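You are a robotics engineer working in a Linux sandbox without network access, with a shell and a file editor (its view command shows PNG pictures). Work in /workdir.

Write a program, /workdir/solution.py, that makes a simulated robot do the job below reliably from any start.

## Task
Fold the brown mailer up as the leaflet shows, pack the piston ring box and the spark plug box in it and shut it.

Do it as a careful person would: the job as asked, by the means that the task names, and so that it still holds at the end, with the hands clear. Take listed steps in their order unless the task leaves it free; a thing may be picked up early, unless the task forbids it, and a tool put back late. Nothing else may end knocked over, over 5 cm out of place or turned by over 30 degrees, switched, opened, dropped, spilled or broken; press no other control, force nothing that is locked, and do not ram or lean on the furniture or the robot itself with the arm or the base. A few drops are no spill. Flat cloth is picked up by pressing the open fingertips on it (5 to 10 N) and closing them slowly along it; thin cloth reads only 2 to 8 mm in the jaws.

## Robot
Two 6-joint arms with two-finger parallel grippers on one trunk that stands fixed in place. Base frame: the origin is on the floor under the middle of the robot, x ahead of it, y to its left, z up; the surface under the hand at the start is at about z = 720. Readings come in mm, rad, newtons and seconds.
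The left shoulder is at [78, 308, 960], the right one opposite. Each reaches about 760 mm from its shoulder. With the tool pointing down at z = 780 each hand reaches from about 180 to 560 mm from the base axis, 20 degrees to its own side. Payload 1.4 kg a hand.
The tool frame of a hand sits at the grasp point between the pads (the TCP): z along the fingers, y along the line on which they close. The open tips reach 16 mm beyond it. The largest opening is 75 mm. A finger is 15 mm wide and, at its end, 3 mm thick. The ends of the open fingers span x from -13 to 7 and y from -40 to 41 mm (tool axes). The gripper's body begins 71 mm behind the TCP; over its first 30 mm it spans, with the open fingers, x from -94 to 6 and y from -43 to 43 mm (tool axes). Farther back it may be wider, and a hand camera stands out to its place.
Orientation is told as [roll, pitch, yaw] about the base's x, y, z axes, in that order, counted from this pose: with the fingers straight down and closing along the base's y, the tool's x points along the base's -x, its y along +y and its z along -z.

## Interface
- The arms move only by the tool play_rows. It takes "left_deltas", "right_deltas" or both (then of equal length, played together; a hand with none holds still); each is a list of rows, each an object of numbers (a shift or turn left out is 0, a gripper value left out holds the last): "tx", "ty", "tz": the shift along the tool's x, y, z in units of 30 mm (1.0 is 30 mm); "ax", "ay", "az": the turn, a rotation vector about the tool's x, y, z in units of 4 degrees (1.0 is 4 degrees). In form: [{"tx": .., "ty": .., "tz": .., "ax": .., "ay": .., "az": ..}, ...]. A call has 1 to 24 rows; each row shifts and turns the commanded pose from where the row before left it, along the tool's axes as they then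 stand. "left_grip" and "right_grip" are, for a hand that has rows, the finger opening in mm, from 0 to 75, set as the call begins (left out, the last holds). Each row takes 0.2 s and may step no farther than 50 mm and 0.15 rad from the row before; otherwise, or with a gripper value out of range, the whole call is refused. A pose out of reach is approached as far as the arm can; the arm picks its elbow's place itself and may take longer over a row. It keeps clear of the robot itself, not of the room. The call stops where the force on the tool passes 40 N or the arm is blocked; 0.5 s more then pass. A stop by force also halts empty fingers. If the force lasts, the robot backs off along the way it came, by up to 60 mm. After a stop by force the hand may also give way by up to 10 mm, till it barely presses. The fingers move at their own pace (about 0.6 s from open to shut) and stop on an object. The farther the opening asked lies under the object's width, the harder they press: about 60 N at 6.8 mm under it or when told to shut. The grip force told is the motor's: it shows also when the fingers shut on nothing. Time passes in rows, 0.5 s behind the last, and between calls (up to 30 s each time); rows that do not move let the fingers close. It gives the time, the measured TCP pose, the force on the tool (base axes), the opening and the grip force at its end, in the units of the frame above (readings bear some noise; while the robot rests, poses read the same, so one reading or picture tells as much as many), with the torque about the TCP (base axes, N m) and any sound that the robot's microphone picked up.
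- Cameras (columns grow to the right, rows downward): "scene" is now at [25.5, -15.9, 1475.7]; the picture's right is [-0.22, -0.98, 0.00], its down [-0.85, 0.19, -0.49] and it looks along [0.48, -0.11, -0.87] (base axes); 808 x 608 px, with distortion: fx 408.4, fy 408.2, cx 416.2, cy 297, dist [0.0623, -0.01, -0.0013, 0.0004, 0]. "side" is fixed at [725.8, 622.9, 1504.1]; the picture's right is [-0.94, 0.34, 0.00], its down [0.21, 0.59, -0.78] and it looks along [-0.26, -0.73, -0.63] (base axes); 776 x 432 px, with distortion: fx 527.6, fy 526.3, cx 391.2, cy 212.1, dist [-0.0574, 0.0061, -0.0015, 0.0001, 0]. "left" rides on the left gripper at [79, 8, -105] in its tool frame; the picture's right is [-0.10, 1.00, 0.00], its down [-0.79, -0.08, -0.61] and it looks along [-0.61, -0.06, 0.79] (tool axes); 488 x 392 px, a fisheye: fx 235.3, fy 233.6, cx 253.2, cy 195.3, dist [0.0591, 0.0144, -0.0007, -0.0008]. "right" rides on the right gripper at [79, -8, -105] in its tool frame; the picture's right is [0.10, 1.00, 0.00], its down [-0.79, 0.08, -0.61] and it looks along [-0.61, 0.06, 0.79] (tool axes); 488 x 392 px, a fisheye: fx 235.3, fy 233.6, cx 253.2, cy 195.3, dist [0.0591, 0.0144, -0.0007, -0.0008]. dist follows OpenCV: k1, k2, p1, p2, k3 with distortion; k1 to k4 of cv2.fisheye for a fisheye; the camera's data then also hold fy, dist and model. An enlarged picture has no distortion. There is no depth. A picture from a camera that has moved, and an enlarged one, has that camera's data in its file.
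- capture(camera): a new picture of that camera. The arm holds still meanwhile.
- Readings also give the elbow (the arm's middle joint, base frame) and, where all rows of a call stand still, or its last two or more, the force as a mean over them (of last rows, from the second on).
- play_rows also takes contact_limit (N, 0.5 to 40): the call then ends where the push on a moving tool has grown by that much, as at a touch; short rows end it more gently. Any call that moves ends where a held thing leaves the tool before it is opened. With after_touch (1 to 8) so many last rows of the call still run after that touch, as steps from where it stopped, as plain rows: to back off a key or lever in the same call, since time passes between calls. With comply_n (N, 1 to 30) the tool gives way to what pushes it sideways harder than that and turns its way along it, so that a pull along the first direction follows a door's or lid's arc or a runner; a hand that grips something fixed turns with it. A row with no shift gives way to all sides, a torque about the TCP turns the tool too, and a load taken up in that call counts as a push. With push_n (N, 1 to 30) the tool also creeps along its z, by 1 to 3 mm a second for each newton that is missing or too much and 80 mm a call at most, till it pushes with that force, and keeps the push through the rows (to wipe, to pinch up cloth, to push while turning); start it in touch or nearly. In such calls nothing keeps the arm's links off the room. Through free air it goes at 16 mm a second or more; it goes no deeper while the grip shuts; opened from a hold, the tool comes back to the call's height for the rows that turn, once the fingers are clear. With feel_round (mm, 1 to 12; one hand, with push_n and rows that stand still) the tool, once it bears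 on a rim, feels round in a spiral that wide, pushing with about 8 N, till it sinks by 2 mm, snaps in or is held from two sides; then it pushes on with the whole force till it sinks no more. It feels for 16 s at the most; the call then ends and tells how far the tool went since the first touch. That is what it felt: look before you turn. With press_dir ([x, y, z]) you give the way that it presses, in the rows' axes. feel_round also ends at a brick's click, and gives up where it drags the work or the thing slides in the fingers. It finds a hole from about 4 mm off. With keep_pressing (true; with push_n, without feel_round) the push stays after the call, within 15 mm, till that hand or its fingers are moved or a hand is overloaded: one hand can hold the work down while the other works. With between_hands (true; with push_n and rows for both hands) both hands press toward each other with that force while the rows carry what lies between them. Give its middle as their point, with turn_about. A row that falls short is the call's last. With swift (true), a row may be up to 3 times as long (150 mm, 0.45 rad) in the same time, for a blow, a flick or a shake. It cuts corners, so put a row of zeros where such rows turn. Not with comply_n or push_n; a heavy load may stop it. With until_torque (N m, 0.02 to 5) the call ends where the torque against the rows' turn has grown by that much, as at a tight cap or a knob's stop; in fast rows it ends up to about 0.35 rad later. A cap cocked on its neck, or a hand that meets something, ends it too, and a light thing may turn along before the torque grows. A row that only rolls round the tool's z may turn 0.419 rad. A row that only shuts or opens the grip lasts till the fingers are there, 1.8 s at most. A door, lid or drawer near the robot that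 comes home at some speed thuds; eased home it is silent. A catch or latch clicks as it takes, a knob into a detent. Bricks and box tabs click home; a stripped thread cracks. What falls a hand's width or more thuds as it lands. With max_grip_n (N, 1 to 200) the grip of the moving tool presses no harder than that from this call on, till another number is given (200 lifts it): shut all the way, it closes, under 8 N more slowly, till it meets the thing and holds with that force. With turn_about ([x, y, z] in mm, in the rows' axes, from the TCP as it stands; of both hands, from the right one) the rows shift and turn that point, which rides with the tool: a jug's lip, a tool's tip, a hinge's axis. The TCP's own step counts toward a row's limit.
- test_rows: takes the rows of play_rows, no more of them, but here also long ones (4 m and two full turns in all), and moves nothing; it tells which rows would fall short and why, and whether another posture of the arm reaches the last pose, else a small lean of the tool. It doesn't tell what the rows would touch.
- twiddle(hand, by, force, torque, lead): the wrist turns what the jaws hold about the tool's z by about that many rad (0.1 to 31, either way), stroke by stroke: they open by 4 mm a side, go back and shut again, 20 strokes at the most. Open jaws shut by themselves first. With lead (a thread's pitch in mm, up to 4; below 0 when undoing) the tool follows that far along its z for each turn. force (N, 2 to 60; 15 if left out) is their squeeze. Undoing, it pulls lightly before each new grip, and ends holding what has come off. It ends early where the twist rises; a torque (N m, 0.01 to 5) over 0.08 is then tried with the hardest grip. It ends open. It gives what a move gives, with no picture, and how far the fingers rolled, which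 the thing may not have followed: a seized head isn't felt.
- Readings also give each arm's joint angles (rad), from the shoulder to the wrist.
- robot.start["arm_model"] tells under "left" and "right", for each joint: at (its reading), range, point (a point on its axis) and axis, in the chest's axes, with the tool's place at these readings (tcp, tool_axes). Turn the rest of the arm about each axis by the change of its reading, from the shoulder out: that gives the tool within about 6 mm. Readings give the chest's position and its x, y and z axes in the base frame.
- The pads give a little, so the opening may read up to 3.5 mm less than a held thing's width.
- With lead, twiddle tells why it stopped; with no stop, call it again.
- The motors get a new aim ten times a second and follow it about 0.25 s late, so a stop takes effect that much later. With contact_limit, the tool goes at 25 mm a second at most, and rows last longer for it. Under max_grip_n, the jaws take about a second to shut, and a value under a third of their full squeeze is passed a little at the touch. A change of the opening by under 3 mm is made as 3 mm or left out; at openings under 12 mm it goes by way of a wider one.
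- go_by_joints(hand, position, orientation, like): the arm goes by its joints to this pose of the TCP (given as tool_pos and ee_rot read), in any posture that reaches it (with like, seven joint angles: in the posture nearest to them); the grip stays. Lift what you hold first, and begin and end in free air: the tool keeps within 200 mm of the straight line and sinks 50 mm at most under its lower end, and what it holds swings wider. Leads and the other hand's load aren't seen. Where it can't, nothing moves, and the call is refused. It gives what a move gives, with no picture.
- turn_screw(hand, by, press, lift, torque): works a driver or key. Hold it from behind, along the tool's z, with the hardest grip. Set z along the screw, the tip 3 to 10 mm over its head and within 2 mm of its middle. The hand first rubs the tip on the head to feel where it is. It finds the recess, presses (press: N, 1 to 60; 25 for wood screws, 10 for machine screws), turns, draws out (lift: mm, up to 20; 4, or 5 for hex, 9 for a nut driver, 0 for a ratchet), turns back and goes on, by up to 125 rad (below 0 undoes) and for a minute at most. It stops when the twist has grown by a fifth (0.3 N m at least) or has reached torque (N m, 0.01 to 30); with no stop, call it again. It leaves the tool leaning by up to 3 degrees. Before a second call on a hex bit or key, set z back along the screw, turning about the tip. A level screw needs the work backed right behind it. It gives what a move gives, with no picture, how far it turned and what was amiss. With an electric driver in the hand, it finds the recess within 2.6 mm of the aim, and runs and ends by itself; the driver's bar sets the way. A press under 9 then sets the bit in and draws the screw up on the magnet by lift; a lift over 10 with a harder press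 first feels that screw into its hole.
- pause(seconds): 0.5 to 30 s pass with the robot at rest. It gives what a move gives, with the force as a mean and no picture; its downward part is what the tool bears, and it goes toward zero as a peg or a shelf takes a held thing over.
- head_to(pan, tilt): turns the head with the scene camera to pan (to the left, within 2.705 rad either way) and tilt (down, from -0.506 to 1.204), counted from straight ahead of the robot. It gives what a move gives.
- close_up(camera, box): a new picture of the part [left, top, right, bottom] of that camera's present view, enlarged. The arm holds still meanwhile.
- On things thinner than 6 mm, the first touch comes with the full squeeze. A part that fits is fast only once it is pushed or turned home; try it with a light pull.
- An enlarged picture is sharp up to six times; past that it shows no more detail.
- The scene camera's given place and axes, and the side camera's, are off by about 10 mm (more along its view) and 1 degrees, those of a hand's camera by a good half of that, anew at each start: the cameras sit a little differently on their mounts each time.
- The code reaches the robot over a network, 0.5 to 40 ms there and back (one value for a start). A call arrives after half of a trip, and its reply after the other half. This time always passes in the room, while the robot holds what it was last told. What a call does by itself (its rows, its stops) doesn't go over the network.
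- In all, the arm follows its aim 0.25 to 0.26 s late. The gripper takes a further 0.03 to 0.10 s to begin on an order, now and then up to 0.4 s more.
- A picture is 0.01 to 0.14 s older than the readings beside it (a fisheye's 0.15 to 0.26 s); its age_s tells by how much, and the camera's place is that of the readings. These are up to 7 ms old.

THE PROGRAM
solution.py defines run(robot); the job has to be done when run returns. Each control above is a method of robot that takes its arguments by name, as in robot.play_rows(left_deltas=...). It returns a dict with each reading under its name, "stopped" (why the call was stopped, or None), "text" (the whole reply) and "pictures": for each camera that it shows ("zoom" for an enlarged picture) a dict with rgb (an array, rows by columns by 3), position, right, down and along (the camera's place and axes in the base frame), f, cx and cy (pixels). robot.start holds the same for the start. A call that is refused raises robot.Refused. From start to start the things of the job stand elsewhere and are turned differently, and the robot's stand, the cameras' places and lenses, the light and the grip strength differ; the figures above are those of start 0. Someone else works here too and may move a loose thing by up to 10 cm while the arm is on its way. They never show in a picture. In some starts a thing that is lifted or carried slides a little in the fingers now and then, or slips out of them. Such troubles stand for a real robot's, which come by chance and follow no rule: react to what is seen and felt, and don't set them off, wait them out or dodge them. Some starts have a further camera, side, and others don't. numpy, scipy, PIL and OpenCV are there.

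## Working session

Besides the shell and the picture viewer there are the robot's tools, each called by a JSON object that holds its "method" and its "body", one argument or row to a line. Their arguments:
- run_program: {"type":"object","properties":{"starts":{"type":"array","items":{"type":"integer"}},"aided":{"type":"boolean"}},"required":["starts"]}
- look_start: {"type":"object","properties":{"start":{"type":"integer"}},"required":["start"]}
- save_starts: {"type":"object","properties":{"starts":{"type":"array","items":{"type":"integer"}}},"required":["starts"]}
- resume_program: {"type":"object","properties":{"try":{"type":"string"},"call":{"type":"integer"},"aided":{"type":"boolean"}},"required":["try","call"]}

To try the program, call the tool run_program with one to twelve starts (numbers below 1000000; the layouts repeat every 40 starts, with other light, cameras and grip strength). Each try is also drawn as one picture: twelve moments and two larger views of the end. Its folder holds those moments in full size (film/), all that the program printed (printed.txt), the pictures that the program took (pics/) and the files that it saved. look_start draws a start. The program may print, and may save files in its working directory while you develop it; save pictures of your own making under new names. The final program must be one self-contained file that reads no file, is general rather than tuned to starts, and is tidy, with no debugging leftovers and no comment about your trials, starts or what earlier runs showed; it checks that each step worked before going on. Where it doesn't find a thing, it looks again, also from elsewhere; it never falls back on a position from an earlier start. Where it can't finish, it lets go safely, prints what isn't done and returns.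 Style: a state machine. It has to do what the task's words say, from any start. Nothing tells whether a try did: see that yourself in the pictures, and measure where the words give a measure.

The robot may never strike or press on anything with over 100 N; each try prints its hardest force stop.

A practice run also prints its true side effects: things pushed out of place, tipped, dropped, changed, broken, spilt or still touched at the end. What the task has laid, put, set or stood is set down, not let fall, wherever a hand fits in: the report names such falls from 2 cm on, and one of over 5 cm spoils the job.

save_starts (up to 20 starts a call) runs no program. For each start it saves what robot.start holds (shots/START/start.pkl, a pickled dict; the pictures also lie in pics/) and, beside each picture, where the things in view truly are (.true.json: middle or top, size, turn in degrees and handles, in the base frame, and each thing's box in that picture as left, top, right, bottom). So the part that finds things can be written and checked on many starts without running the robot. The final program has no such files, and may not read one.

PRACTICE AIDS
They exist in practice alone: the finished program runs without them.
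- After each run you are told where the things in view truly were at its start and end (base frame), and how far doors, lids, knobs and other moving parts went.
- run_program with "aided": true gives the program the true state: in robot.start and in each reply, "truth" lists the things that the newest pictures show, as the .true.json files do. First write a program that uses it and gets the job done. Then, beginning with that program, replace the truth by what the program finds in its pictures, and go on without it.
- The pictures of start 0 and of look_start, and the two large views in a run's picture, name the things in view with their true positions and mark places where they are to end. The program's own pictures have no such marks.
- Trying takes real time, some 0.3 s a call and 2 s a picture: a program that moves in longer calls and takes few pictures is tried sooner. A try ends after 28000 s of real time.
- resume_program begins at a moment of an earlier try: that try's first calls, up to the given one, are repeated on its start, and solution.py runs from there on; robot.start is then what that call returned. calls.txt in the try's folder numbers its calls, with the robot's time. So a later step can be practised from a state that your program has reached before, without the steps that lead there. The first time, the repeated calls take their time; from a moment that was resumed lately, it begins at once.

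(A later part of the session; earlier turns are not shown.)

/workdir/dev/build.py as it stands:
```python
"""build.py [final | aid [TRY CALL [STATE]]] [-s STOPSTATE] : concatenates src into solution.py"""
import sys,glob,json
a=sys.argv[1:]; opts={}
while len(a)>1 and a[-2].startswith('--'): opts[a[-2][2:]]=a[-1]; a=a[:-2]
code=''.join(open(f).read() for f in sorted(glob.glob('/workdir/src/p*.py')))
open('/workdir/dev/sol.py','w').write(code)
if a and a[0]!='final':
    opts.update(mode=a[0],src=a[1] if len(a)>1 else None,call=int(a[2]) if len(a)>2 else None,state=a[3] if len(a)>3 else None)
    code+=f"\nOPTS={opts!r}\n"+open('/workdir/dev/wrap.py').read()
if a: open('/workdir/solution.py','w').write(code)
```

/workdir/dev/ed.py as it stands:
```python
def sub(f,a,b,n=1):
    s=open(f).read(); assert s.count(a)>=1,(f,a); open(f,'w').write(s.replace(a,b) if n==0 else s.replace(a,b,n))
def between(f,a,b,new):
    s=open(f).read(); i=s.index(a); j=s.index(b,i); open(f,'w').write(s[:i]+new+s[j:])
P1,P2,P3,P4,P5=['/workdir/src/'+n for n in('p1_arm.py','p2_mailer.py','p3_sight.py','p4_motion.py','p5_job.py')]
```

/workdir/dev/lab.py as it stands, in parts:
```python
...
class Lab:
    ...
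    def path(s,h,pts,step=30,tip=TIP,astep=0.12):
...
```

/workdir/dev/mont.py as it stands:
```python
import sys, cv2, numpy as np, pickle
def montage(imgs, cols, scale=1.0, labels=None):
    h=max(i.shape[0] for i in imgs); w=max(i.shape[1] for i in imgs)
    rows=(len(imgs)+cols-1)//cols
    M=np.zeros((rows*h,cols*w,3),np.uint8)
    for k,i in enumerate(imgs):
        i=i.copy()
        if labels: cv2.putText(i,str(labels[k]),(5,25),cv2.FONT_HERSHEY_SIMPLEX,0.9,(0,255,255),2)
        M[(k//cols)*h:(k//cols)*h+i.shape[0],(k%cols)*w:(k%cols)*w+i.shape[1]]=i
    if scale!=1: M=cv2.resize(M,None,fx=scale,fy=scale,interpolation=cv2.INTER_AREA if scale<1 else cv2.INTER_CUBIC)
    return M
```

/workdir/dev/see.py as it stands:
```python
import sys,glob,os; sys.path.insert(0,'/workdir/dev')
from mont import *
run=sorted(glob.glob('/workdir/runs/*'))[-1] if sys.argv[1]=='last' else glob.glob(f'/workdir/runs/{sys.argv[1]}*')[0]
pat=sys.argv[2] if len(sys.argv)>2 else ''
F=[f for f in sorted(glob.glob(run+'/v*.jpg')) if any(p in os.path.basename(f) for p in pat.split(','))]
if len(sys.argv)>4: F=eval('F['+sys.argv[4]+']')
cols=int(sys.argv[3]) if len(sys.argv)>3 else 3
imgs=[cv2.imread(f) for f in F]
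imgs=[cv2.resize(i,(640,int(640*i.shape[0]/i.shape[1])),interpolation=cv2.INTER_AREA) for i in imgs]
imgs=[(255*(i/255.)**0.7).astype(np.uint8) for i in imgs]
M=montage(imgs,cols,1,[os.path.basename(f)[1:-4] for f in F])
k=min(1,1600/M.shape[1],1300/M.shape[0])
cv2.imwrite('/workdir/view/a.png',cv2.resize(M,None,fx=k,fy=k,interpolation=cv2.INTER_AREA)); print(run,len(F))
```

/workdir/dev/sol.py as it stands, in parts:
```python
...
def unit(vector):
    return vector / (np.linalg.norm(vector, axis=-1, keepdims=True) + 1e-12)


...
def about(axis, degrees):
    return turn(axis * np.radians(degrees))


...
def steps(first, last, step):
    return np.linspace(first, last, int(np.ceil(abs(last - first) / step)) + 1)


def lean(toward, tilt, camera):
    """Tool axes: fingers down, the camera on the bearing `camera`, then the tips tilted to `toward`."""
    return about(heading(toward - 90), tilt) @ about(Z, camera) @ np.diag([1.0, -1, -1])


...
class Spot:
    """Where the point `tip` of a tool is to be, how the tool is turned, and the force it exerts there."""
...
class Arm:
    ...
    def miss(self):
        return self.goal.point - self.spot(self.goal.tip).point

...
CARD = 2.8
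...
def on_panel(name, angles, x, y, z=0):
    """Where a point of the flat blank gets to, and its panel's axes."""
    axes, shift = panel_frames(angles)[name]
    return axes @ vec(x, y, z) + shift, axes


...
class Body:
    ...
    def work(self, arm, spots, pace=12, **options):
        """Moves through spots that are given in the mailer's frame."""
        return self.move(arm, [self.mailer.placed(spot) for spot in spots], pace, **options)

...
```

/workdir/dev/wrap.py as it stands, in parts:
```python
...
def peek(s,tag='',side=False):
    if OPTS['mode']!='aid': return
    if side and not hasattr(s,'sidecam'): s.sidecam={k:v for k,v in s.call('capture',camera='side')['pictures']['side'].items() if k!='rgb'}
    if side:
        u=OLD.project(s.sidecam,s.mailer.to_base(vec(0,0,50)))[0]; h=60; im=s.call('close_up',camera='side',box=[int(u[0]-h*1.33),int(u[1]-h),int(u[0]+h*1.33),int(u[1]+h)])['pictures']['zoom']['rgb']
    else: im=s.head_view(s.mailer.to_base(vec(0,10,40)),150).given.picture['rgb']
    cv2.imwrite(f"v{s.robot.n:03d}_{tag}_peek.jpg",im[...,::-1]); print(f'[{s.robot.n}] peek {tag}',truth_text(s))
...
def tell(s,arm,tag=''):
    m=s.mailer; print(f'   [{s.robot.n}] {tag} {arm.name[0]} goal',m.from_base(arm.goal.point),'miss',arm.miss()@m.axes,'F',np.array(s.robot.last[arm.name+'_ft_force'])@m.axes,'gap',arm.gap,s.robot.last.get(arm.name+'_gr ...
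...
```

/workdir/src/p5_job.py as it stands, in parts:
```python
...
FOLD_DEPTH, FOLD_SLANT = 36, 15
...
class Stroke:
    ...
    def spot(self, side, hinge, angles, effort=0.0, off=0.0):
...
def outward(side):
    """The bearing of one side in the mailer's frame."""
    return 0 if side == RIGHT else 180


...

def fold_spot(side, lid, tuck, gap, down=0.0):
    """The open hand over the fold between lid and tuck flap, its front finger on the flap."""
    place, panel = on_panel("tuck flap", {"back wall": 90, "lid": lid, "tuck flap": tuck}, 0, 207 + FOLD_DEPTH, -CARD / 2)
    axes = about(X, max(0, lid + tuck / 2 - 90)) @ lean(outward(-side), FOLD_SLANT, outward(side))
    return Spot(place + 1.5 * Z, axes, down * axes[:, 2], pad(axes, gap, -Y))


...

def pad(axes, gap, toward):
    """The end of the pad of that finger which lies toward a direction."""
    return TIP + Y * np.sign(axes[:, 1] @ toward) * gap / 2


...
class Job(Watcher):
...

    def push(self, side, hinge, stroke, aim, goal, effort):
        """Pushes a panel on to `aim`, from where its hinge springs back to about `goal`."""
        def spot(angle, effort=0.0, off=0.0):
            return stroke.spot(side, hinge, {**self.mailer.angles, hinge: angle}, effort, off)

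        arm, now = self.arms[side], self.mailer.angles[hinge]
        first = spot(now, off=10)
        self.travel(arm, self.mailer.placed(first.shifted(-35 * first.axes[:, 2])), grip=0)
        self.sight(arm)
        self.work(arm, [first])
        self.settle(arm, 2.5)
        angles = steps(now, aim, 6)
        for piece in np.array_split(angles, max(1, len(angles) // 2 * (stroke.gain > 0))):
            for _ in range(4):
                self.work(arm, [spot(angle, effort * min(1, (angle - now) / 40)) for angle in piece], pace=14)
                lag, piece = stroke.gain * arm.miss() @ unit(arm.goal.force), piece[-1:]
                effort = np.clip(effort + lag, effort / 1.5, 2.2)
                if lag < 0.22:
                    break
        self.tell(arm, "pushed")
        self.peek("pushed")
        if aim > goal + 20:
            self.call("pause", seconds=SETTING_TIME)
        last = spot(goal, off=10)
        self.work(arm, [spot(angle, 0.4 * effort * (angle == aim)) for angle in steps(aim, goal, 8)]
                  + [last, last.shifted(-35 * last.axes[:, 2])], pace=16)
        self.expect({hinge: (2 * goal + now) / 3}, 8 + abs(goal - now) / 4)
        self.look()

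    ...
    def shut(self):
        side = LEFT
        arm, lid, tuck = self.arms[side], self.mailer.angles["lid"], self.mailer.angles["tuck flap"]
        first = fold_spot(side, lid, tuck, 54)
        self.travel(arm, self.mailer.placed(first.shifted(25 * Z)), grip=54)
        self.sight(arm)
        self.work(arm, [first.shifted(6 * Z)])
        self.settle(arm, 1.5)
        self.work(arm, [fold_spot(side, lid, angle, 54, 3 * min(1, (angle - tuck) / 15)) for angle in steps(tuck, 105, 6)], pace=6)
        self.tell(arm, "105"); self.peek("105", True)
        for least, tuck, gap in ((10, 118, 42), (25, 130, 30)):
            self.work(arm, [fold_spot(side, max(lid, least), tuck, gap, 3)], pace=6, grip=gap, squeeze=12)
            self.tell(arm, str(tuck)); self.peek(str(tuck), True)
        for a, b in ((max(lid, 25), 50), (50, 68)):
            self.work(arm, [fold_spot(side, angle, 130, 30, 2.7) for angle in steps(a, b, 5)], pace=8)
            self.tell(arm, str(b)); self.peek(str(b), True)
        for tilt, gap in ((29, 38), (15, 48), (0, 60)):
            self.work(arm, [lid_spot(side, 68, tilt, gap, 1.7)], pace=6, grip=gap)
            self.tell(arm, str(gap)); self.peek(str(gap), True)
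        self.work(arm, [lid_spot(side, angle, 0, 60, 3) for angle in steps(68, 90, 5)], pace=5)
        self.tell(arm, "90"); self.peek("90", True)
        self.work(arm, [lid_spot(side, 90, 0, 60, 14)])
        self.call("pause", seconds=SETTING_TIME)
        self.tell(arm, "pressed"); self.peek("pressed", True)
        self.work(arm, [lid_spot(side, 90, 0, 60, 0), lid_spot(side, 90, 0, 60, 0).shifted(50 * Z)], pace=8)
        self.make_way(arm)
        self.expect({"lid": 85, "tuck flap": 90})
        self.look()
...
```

```bash
cd /workdir; python3 dev/see.py last peek 4 '-12:'; grep -n "== \[" runs/074_start5/printed.txt; head -20 runs/074_start5/printed.txt | cut -c1-200
```

```text
/workdir/runs/074_start5 12
1:== [391] tuck_flap
6:== [417] first_wing
10:== [426] second_wing
17:== [454] shut
== [391] tuck_flap
   [399] hold r goal [64.9 50.2 87.3] miss [ 0.8 -2.3 -1.9] F [-0.1  1.7 13.4] gap 2.2 42.0
   [413] pushed l goal [-15.   19.  139.1] miss [ 0.2 -0.1 -4. ] F [-1.  -1.6  5.3] gap 0.0 35.7
[414] peek pushed box 394,27,1 -93 t0 | pisto [-26.2   3.6  11. ] -5 | spark [27.8  5.5 13. ] -3 | B=91 tf=131
[417] LOOK 0.76 box 394,27,1 -93 t0 | pisto [-26.2   3.6  11. ] -5 | spark [27.8  5.5 13. ] -3 | F=89 B=90 tf=80 lt=81 rfe=89 rbe=89[79] ro=90 rt=81 ri=98
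== [417] first_wing
   [422] pushed l goal [-38.8  27.6 113.9] miss [0.5 0.6 0.3] F [-2.2 -2.8  1.6] gap 0.0 35.6
[423] peek pushed box 394,27,1 -94 t0 | pisto [-26.4   4.2  11. ] -4 | spark [27.7  5.9 13. ] -3 | tf=80 lw=149
[426] LOOK 0.76 box 395,28,1 -94 t0 | pisto [-25.3   3.2  11. ] -5 | spark [28.7  5.  13. ] -3 | B=90 tf=80 lo=90 lt=81 lw=89 rfe=89 rbe=89[81] ro=90 rt=81 ri=98
== [426] second_wing
   [437] hold l goal [-37.8 -51.6  44.2] miss [ 0.2 -2.4 -2.2] F [-0.9  0.5 17.2] gap 2.7 51.0
[438] LOOK 0.70 box 394,28,1 -94 t1 | pisto [-26.4   4.2  12. ] -5 | spark [27.7  5.9 14. ] -3 | F=89[88] B=90 tf=80 lw=89
   [444] pushed r goal [ 38.9  32.1 114.1] miss [-2.9  1.7  0.7] F [ 1.9 -1.5  1.1] gap 0.0 35.6
[445] peek pushed box 394,29,0 -94 t0 | pisto [-25.4   4.2  11. ] -4 | spark [28.7  6.  13. ] -3 | F=89 lid=-4 tf=80 rw=146
[448] LOOK 0.74 box 394,29,1 -94 t0 | pisto [-25.4   4.2  11. ] -4 | spark [28.7  6.  13. ] -3 | F=89 B=89 lw=89 rw=87
[454] LOOK 0.77 box 394,29,0 -94 t0 | pisto [-25.4   4.2  11. ] -4 | spark [28.7  6.  13. ] -3 | lw=89 rw=87
== [454] shut
   [458] 105 l goal [ -0.   18.5 152.6] miss [-0.6  4.7  3.6] F [-0.3 -2.   2.4] gap 53.6 0.3
[460] peek 105 box 394,29,0 -94 t0 | pisto [-25.4   4.2  11. ] -4 | spark [28.7  6.  13. ] -3 | F=89 B=89 tf=110 lw=89 rw=87
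   [461] 118 l goal [  0.    4.3 136.9] miss [-0.4  1.1  3.7] F [1.1 2.5 1.9] gap 42.0 0.2
```

View /workdir/view/a.png

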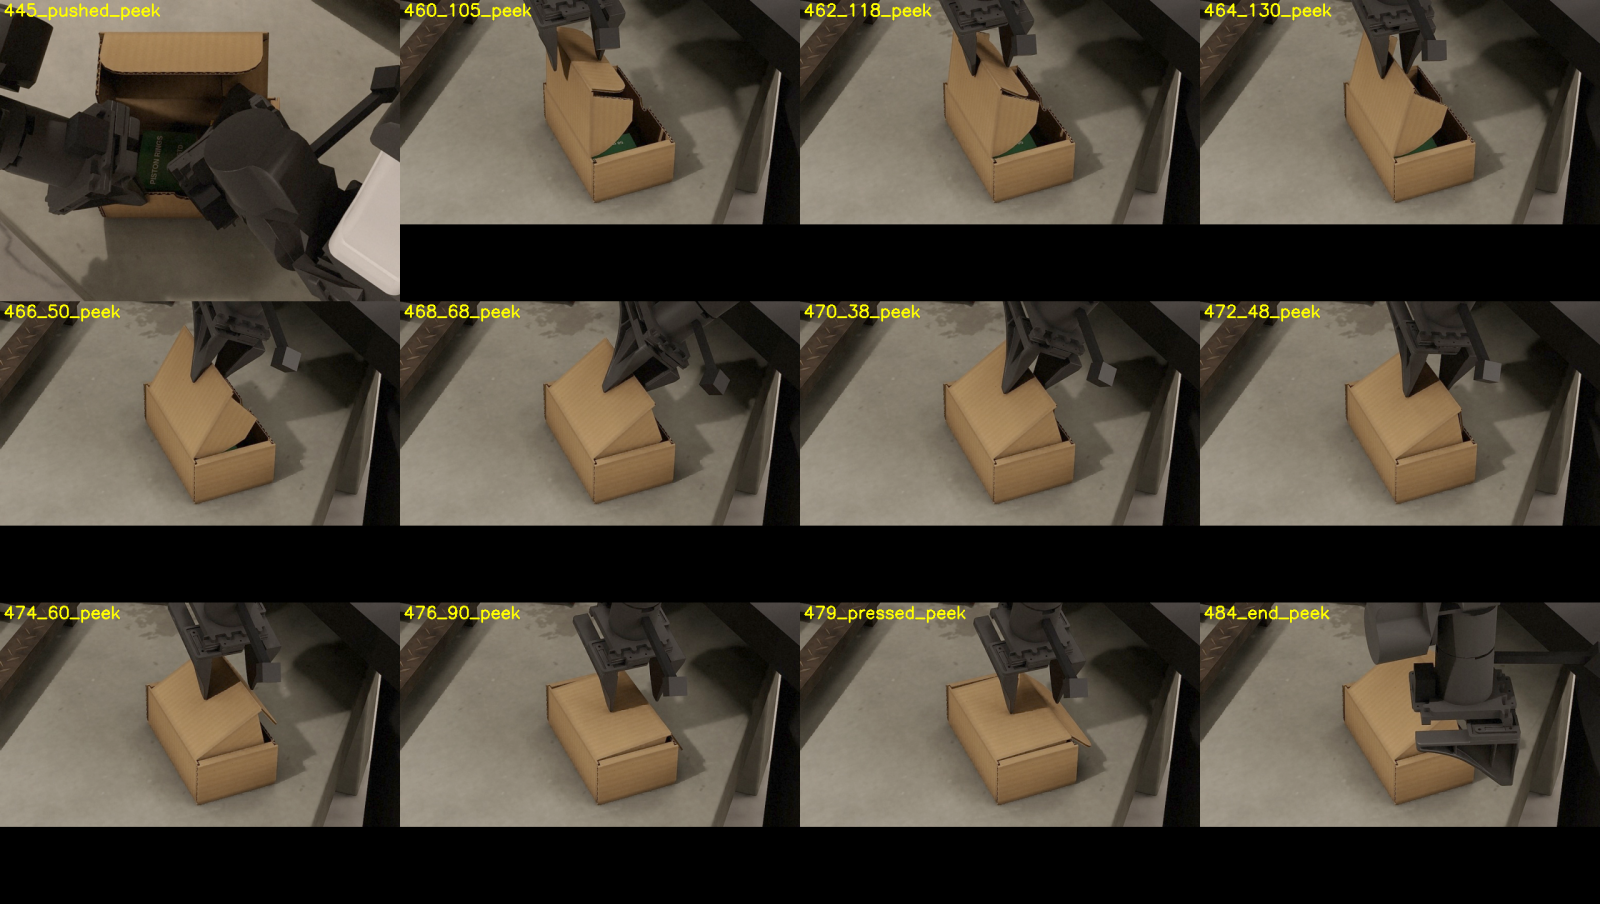

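```bash
cd /workdir; python3 - <<'E'
import sys; sys.path.insert(0,'dev')
from ed import *
between(P5,'        angles = steps(now, aim, 6)\n','        self.tell(arm, "pushed")','''        effort = self.drive(arm, lambda angle, effort: spot(angle, effort * min(1, (angle - now) / 40)),
                            steps(now, aim, 6), effort, stroke.gain)
''')
sub(P5,'    def push(self, side','''    def drive(self, arm, path, angles, effort, gain, **options):
        """Follows path(angle, effort) and pushes the harder the more the hand lags; gives the effort that it took."""
        for piece in np.array_split(angles, max(1, len(angles) // 2 * (gain > 0))):
            for _ in range(4):
                self.work(arm, [path(angle, effort) for angle in piece], pace=14, **options)
                lag, piece, options = gain * arm.miss() @ unit(arm.goal.force), piece[-1:], {}
                effort = np.clip(effort + lag, effort / 1.5, 2.2)
                if lag < 0.22:
                    break
        return effort

    def push(self, side''')
between(P5,'def fold_spot','def pad(axes','''def fold_spot(side, lid, tuck, gap, down=0.0, closing=0.0):
    """The open hand over the fold between lid and tuck flap, its front finger on the flap."""
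    place, _ = on_panel("tuck flap", {"back wall": 90, "lid": lid, "tuck flap": tuck}, 0, 207 + FOLD_DEPTH, -CARD / 2)
    axes = about(X, max(0, lid + tuck / 2 - 90)) @ lean(outward(-side), FOLD_SLANT, outward(side))
    return Spot(place + 1.5 * Z, axes, down * axes[:, 2] - closing * about(X, lid)[:, 1], pad(axes, gap, -Y))


def lid_spot(side, lid, tilt, gap, closing):
    """The same hand with its back finger on the lid."""
    place, panel = on_panel("lid", {"back wall": 90, "lid": lid}, 0, 207 - FOLD_DEPTH, -CARD / 2)
    axes = about(X, tilt) @ lean(outward(-side), FOLD_SLANT, outward(side))
    return Spot(place + 1.5 * Z, axes, closing * panel[:, 2], pad(axes, gap, Y))


''')
between(P5,'        self.tell(arm, "105")','        self.work(arm, [lid_spot(side, angle, 0, 60, 3)','''        for least, tuck, gap, closing in ((10, 117, 43, 0.7), (25, 127, 33, 2)):
            self.work(arm, [fold_spot(side, max(lid, least), tuck, gap, 2.5, closing)], pace=6, grip=gap, squeeze=12)
        self.tell(arm, str(tuck)); self.peek(str(tuck), True)
        effort = self.drive(arm, lambda angle, effort: fold_spot(side, angle, 127, 33, 1.5, 2.5 * effort),
                            steps(max(lid, 25), 72, 5), 1, 0.07)
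        self.tell(arm, f"72 {effort}"); self.peek("72", True)
        for tilt, gap in ((29, 40), (15, 49), (0, 60)):
            effort = self.drive(arm, lambda angle, effort: lid_spot(side, angle, tilt, gap, 3.5 * effort), [70], effort, 0.07, grip=gap)
            self.tell(arm, f"{gap} {effort}"); self.peek(str(gap), True)
''')
sub(P5,'lid_spot(side, angle, 0, 60, 3) for angle in steps(68, 90, 5)','lid_spot(side, angle, 0, 60, 4 * effort) for angle in steps(70, 90, 5)')
E
python3 dev/build.py aid 074_start5 454; OMP_NUM_THREADS=1 python3 dev/dry.py
```

```text
== shut
  [455] l n14 reach 0.08 trunk 207 other 79 z 273 [ -0.   19.4 194.9]
dry ok 17 calls 0.3 s
```

{"method": "resume_program", "body": {
  "try": "074_start5",
  "call": 454,
  "aided": true
}}

```text
start 5: the program ran to its end; ended at 979 s after 34 calls; force stops 0; side effects: none; picture: runs/075_start5/film.png
truly, at the start (base frame, mm): brown mailer middle [341.0, -71.0, 721.0], turned -121.0 degrees; piston ring box middle [530.0, 145.0, 728.0], turned -90.0 degrees; brown mailer inside top [344.0, -73.0, 723.0], turned -121.0 degrees; spark plug box middle [362.0, 154.0, 730.0], turned 167.0 degrees; brown mailer right back ear middle [353.0, -201.0, 721.0], turned to 0.0 degrees (shut 90.0, open 0.0); brown mailer right lid wing middle [426.0, -236.0, 721.0], turned to 0.0 degrees (shut 90.0, open 0.0); brown mailer back wall middle [409.0, -113.0, 721.0], turned to -0.0 degrees (shut 90.0, open 0.0); brown mailer lid middle [476.0, -154.0, 721.0], turned to -0.0 degrees (shut 90.0, open 0.0); brown mailer right outer wall middle [280.0, -170.0, 721.0], turned to -0.0 degrees (shut 90.0, open 0.0); brown mailer right wall top middle [263.0, -198.0, 721.0], turned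 to -0.0 degrees (shut 90.0, open 0.0); brown mailer right inner wall middle [247.0, -225.0, 721.0], turned to -0.0 degrees (shut 90.0, open 0.0); brown mailer tuck flap middle [540.0, -193.0, 721.0], turned to -0.0 degrees (shut 90.0, open 0.0); lapping stick middle [350.0, -370.0, 729.0], turned -127.0 degrees; brown mailer left inner wall middle [435.0, 83.0, 721.0], turned to -0.0 degrees (shut 90.0, open 0.0); brown mailer left lid wing middle [526.0, -72.0, 721.0], turned to 0.0 degrees (shut 90.0, open 0.0); brown mailer left back ear middle [462.0, -23.0, 721.0], turned to 0.0 degrees (shut 90.0, open 0.0)
truly, at the end (base frame, mm): brown mailer middle [401.0, 31.0, 721.0], turned -95.0 degrees; piston ring box middle [406.0, 56.0, 731.0], turned -9.0 degrees; brown mailer left wall top middle [408.0, 113.0, 781.0], turned to 80.9 degrees (shut 90.0, open 0.0); brown mailer right wall top middle [394.0, -52.0, 781.0], turned to 81.4 degrees (shut 90.0, open 0.0); brown mailer left outer wall middle [408.0, 116.0, 751.0], turned to 89.6 degrees (shut 90.0, open 0.0); brown mailer left inner wall middle [407.0, 109.0, 753.0], turned to 98.3 degrees (shut 90.0, open 0.0); brown mailer left lid wing middle [408.0, 105.0, 757.0], turned to 89.0 degrees (shut 90.0, open 0.0); brown mailer right outer wall middle [394.0, -55.0, 751.0], turned to 89.6 degrees (shut 90.0, open 0.0); brown mailer right inner wall middle [394.0, -48.0, 753.0], turned to 97.9 degrees (shut 90.0, open 0.0); brown mailer right lid wing middle [396.0, -44.0, 757.0], turned to 89.0 degrees (shut 90.0, open 0.0); brown mailer lid middle [401.0, 30.0, 778.0], turned to 91.4 degrees (shut 90.0, open 0.0); lapping stick middle [350.0, -370.0, 729.0], turned -127.0 degrees; brown mailer front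 wall middle [350.0, 35.0, 751.0], turned to 89.2 degrees (shut 90.0, open 0.0); brown mailer tuck flap middle [353.0, 34.0, 750.0], turned to 88.1 degrees (shut 90.0, open 0.0); brown mailer back wall middle [450.0, 26.0, 751.0], turned to 91.3 degrees (shut 90.0, open 0.0); wire brush middle [262.0, -474.0, 740.0], turned -60.0 degrees
truly, parts that move: brown mailer right back ear turns from 90 (shut) to 0 (open) degrees: 0 at the start, 0 to 0 on the way, 0 at the end; brown mailer right lid wing turns from 90 (shut) to 0 (open) degrees: 0 at the start, -0.7 to 146.3 on the way, 89 at the end; brown mailer back wall turns from 90 (shut) to 0 (open) degrees: -0 at the start, -0 to 91.3 on the way, 91.3 at the end; brown mailer lid turns from 90 (shut) to 0 (open) degrees: -0 at the start, -3.9 to 91.5 on the way, 91.4 at the end; brown mailer right outer wall turns from 90 (shut) to 0 (open) degrees: -0 at the start, -0 to 89.6 on the way, 89.6 at the end; brown mailer right wall top turns from 90 (shut) to 0 (open) degrees: -0 at the start, -0 to 81.4 on the way, 81.4 at the end; brown mailer right inner wall turns from 90 (shut) to 0 (open) degrees: -0 at the start, -0 to 97.9 on the way, 97.9 at the end; brown mailer tuck flap turns from 90 (shut) to 0 (open) degrees: -0 at the start, -0 to 133.5 on the way, 88.1 at the end
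== [454] shut
   [463] 127 l goal [  0.   -8.9 119.1] miss [-0.7 -4.5 -5.2] F [-0.8  2.8  4.6] gap 31.5 2.1
[465] peek 127 box 393,29,0 -94 t0 | pisto [-25.3   3.2  11. ] -4 | spark [28.7  5.  13. ] -2 | F=89 B=91 lid=17 tf=130 lw=89 rw=87
   [471] 72 0.5441758542970433 l goal [ -0.  -32.   57.4] miss [-1.8  1.7 -0.7] F [ 0.3 -0.7  3.2] gap 31.4 1.4
[472] peek 72 box 402,30,0 -95 t0 | pisto [-26.3   2.7  11. ] -5 | spark [29.8  3.6 13. ] -3 | F=90 B=91 lid=80 tf=115 lw=89 rw=89
   [473] 40 0.36278390286469553 l goal [ 0.  -7.  84.1] miss [1.2 4.  1.5] F [-0.9 -0.3  0.2] gap 40.7 0.0
[474] peek 40 box 401,30,0 -95 t0 | pisto [-26.4   3.7  11. ] -4 | spark [29.7  4.6 13. ] -3 | F=89 B=91 lid=74 tf=102 lw=89 rw=89
   [475] 49 0.3027985849069692 l goal [ 0.  -7.  84.1] miss [1.2 0.9 0.6] F [-1.5 -2.7  2.7] gap 48.9 0.2
[476] peek 49 box 401,30,0 -95 t0 | pisto [-26.4   3.7  11. ] -4 | spark [29.7  4.6 13. ] -3 | F=89 B=91 lid=74 tf=102 lw=89 rw=89
   [477] 60 0.24284750539688071 l goal [ 0.  -7.  84.1] miss [ 1.6 -0.1  1. ] F [-1.7 -1.4  0.2] gap 59.9 0.4
[478] peek 60 box 401,31,0 -95 t0 | pisto [-25.3   2.8  11. ] -4 | spark [30.7  4.7 13. ] -2 | F=89 B=91 lid=73 tf=102 lw=89 rw=89
   [479] 90 l goal [ -0.  -11.2  63.1] miss [ 0.4 -3.5 -4.2] F [-0.6  0.7  3.9] gap 59.8 0.1
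[480] peek 90 box 401,31,0 -95 t0 | pisto [-25.3   2.8  11. ] -4 | spark [30.7  4.7 13. ] -2 | F=89 B=91 lid=89 tf=91 lw=89 rw=89
   [482] pressed l goal [ -0.  -11.2  63.1] miss [ 0.4 -4.7 -4.1] F [-0.8  0.3 17.8] gap 59.8 0.0
[483] peek pressed box 401,31,0 -95 t0 | pisto [-25.3   2.8  11. ] -4 | spark [30.7  4.7 13. ] -2 | F=89 B=91 lid=92 tf=88 lw=89 rw=89
[486] LOOK 0.78 box 401,31,0 -95 t0 | pisto [-25.3   2.8  11. ] -4 | spark [30.7  4.7 13. ] -2 | lid=91 lw=89 rw=89
[488] peek end box 401,31,0 -95 t0 | pisto [-25.3   2.8  11. ] -4 | spark [30.7  4.7 13. ] -2 | F=89 lid=91 lw=89 rw=89
```

```bash
cd /workdir; python3 dev/see.py last peek 4 '-12:'
```

```text
/workdir/runs/075_start5 8
```

View /workdir/view/a.png

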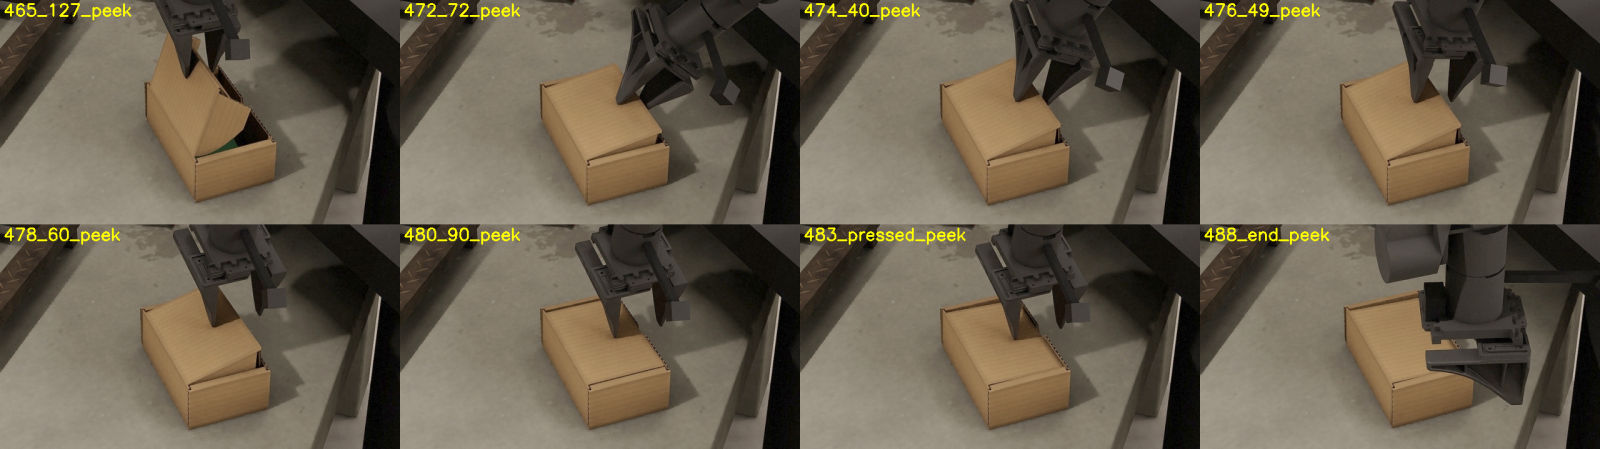

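```bash
cd /workdir && ls && wc -l src/*.py dev/*.py
```

```text
dev
pics
runs
shots
solution.py
src
start0
view
   298 src/p1_arm.py
   174 src/p2_mailer.py
   456 src/p3_sight.py
   291 src/p4_motion.py
   693 src/p5_job.py
     5 dev/addstate.py
    53 dev/base.py
    10 dev/build.py
    39 dev/cal.py
    19 dev/cal2.py
    31 dev/cal3.py
    55 dev/chk.py
    45 dev/dry.py
     5 dev/dry2.py
     5 dev/ed.py
    23 dev/exp.py
    17 dev/fing.py
    22 dev/geo.py
    16 dev/kin.py
   122 dev/lab.py
    10 dev/ld.py
   105 dev/model.py
    11 dev/mont.py
    55 dev/mount.py
    46 dev/opt.py
    13 dev/rect.py
    13 dev/see.py
    23 dev/selfcol.py
    37 dev/selffit.py
    33 dev/seq.py
  1912 dev/sol.py
    18 dev/stiff.py
    13 dev/tops.py
    16 dev/vis.py
   111 dev/wrap.py
  4795 total
```

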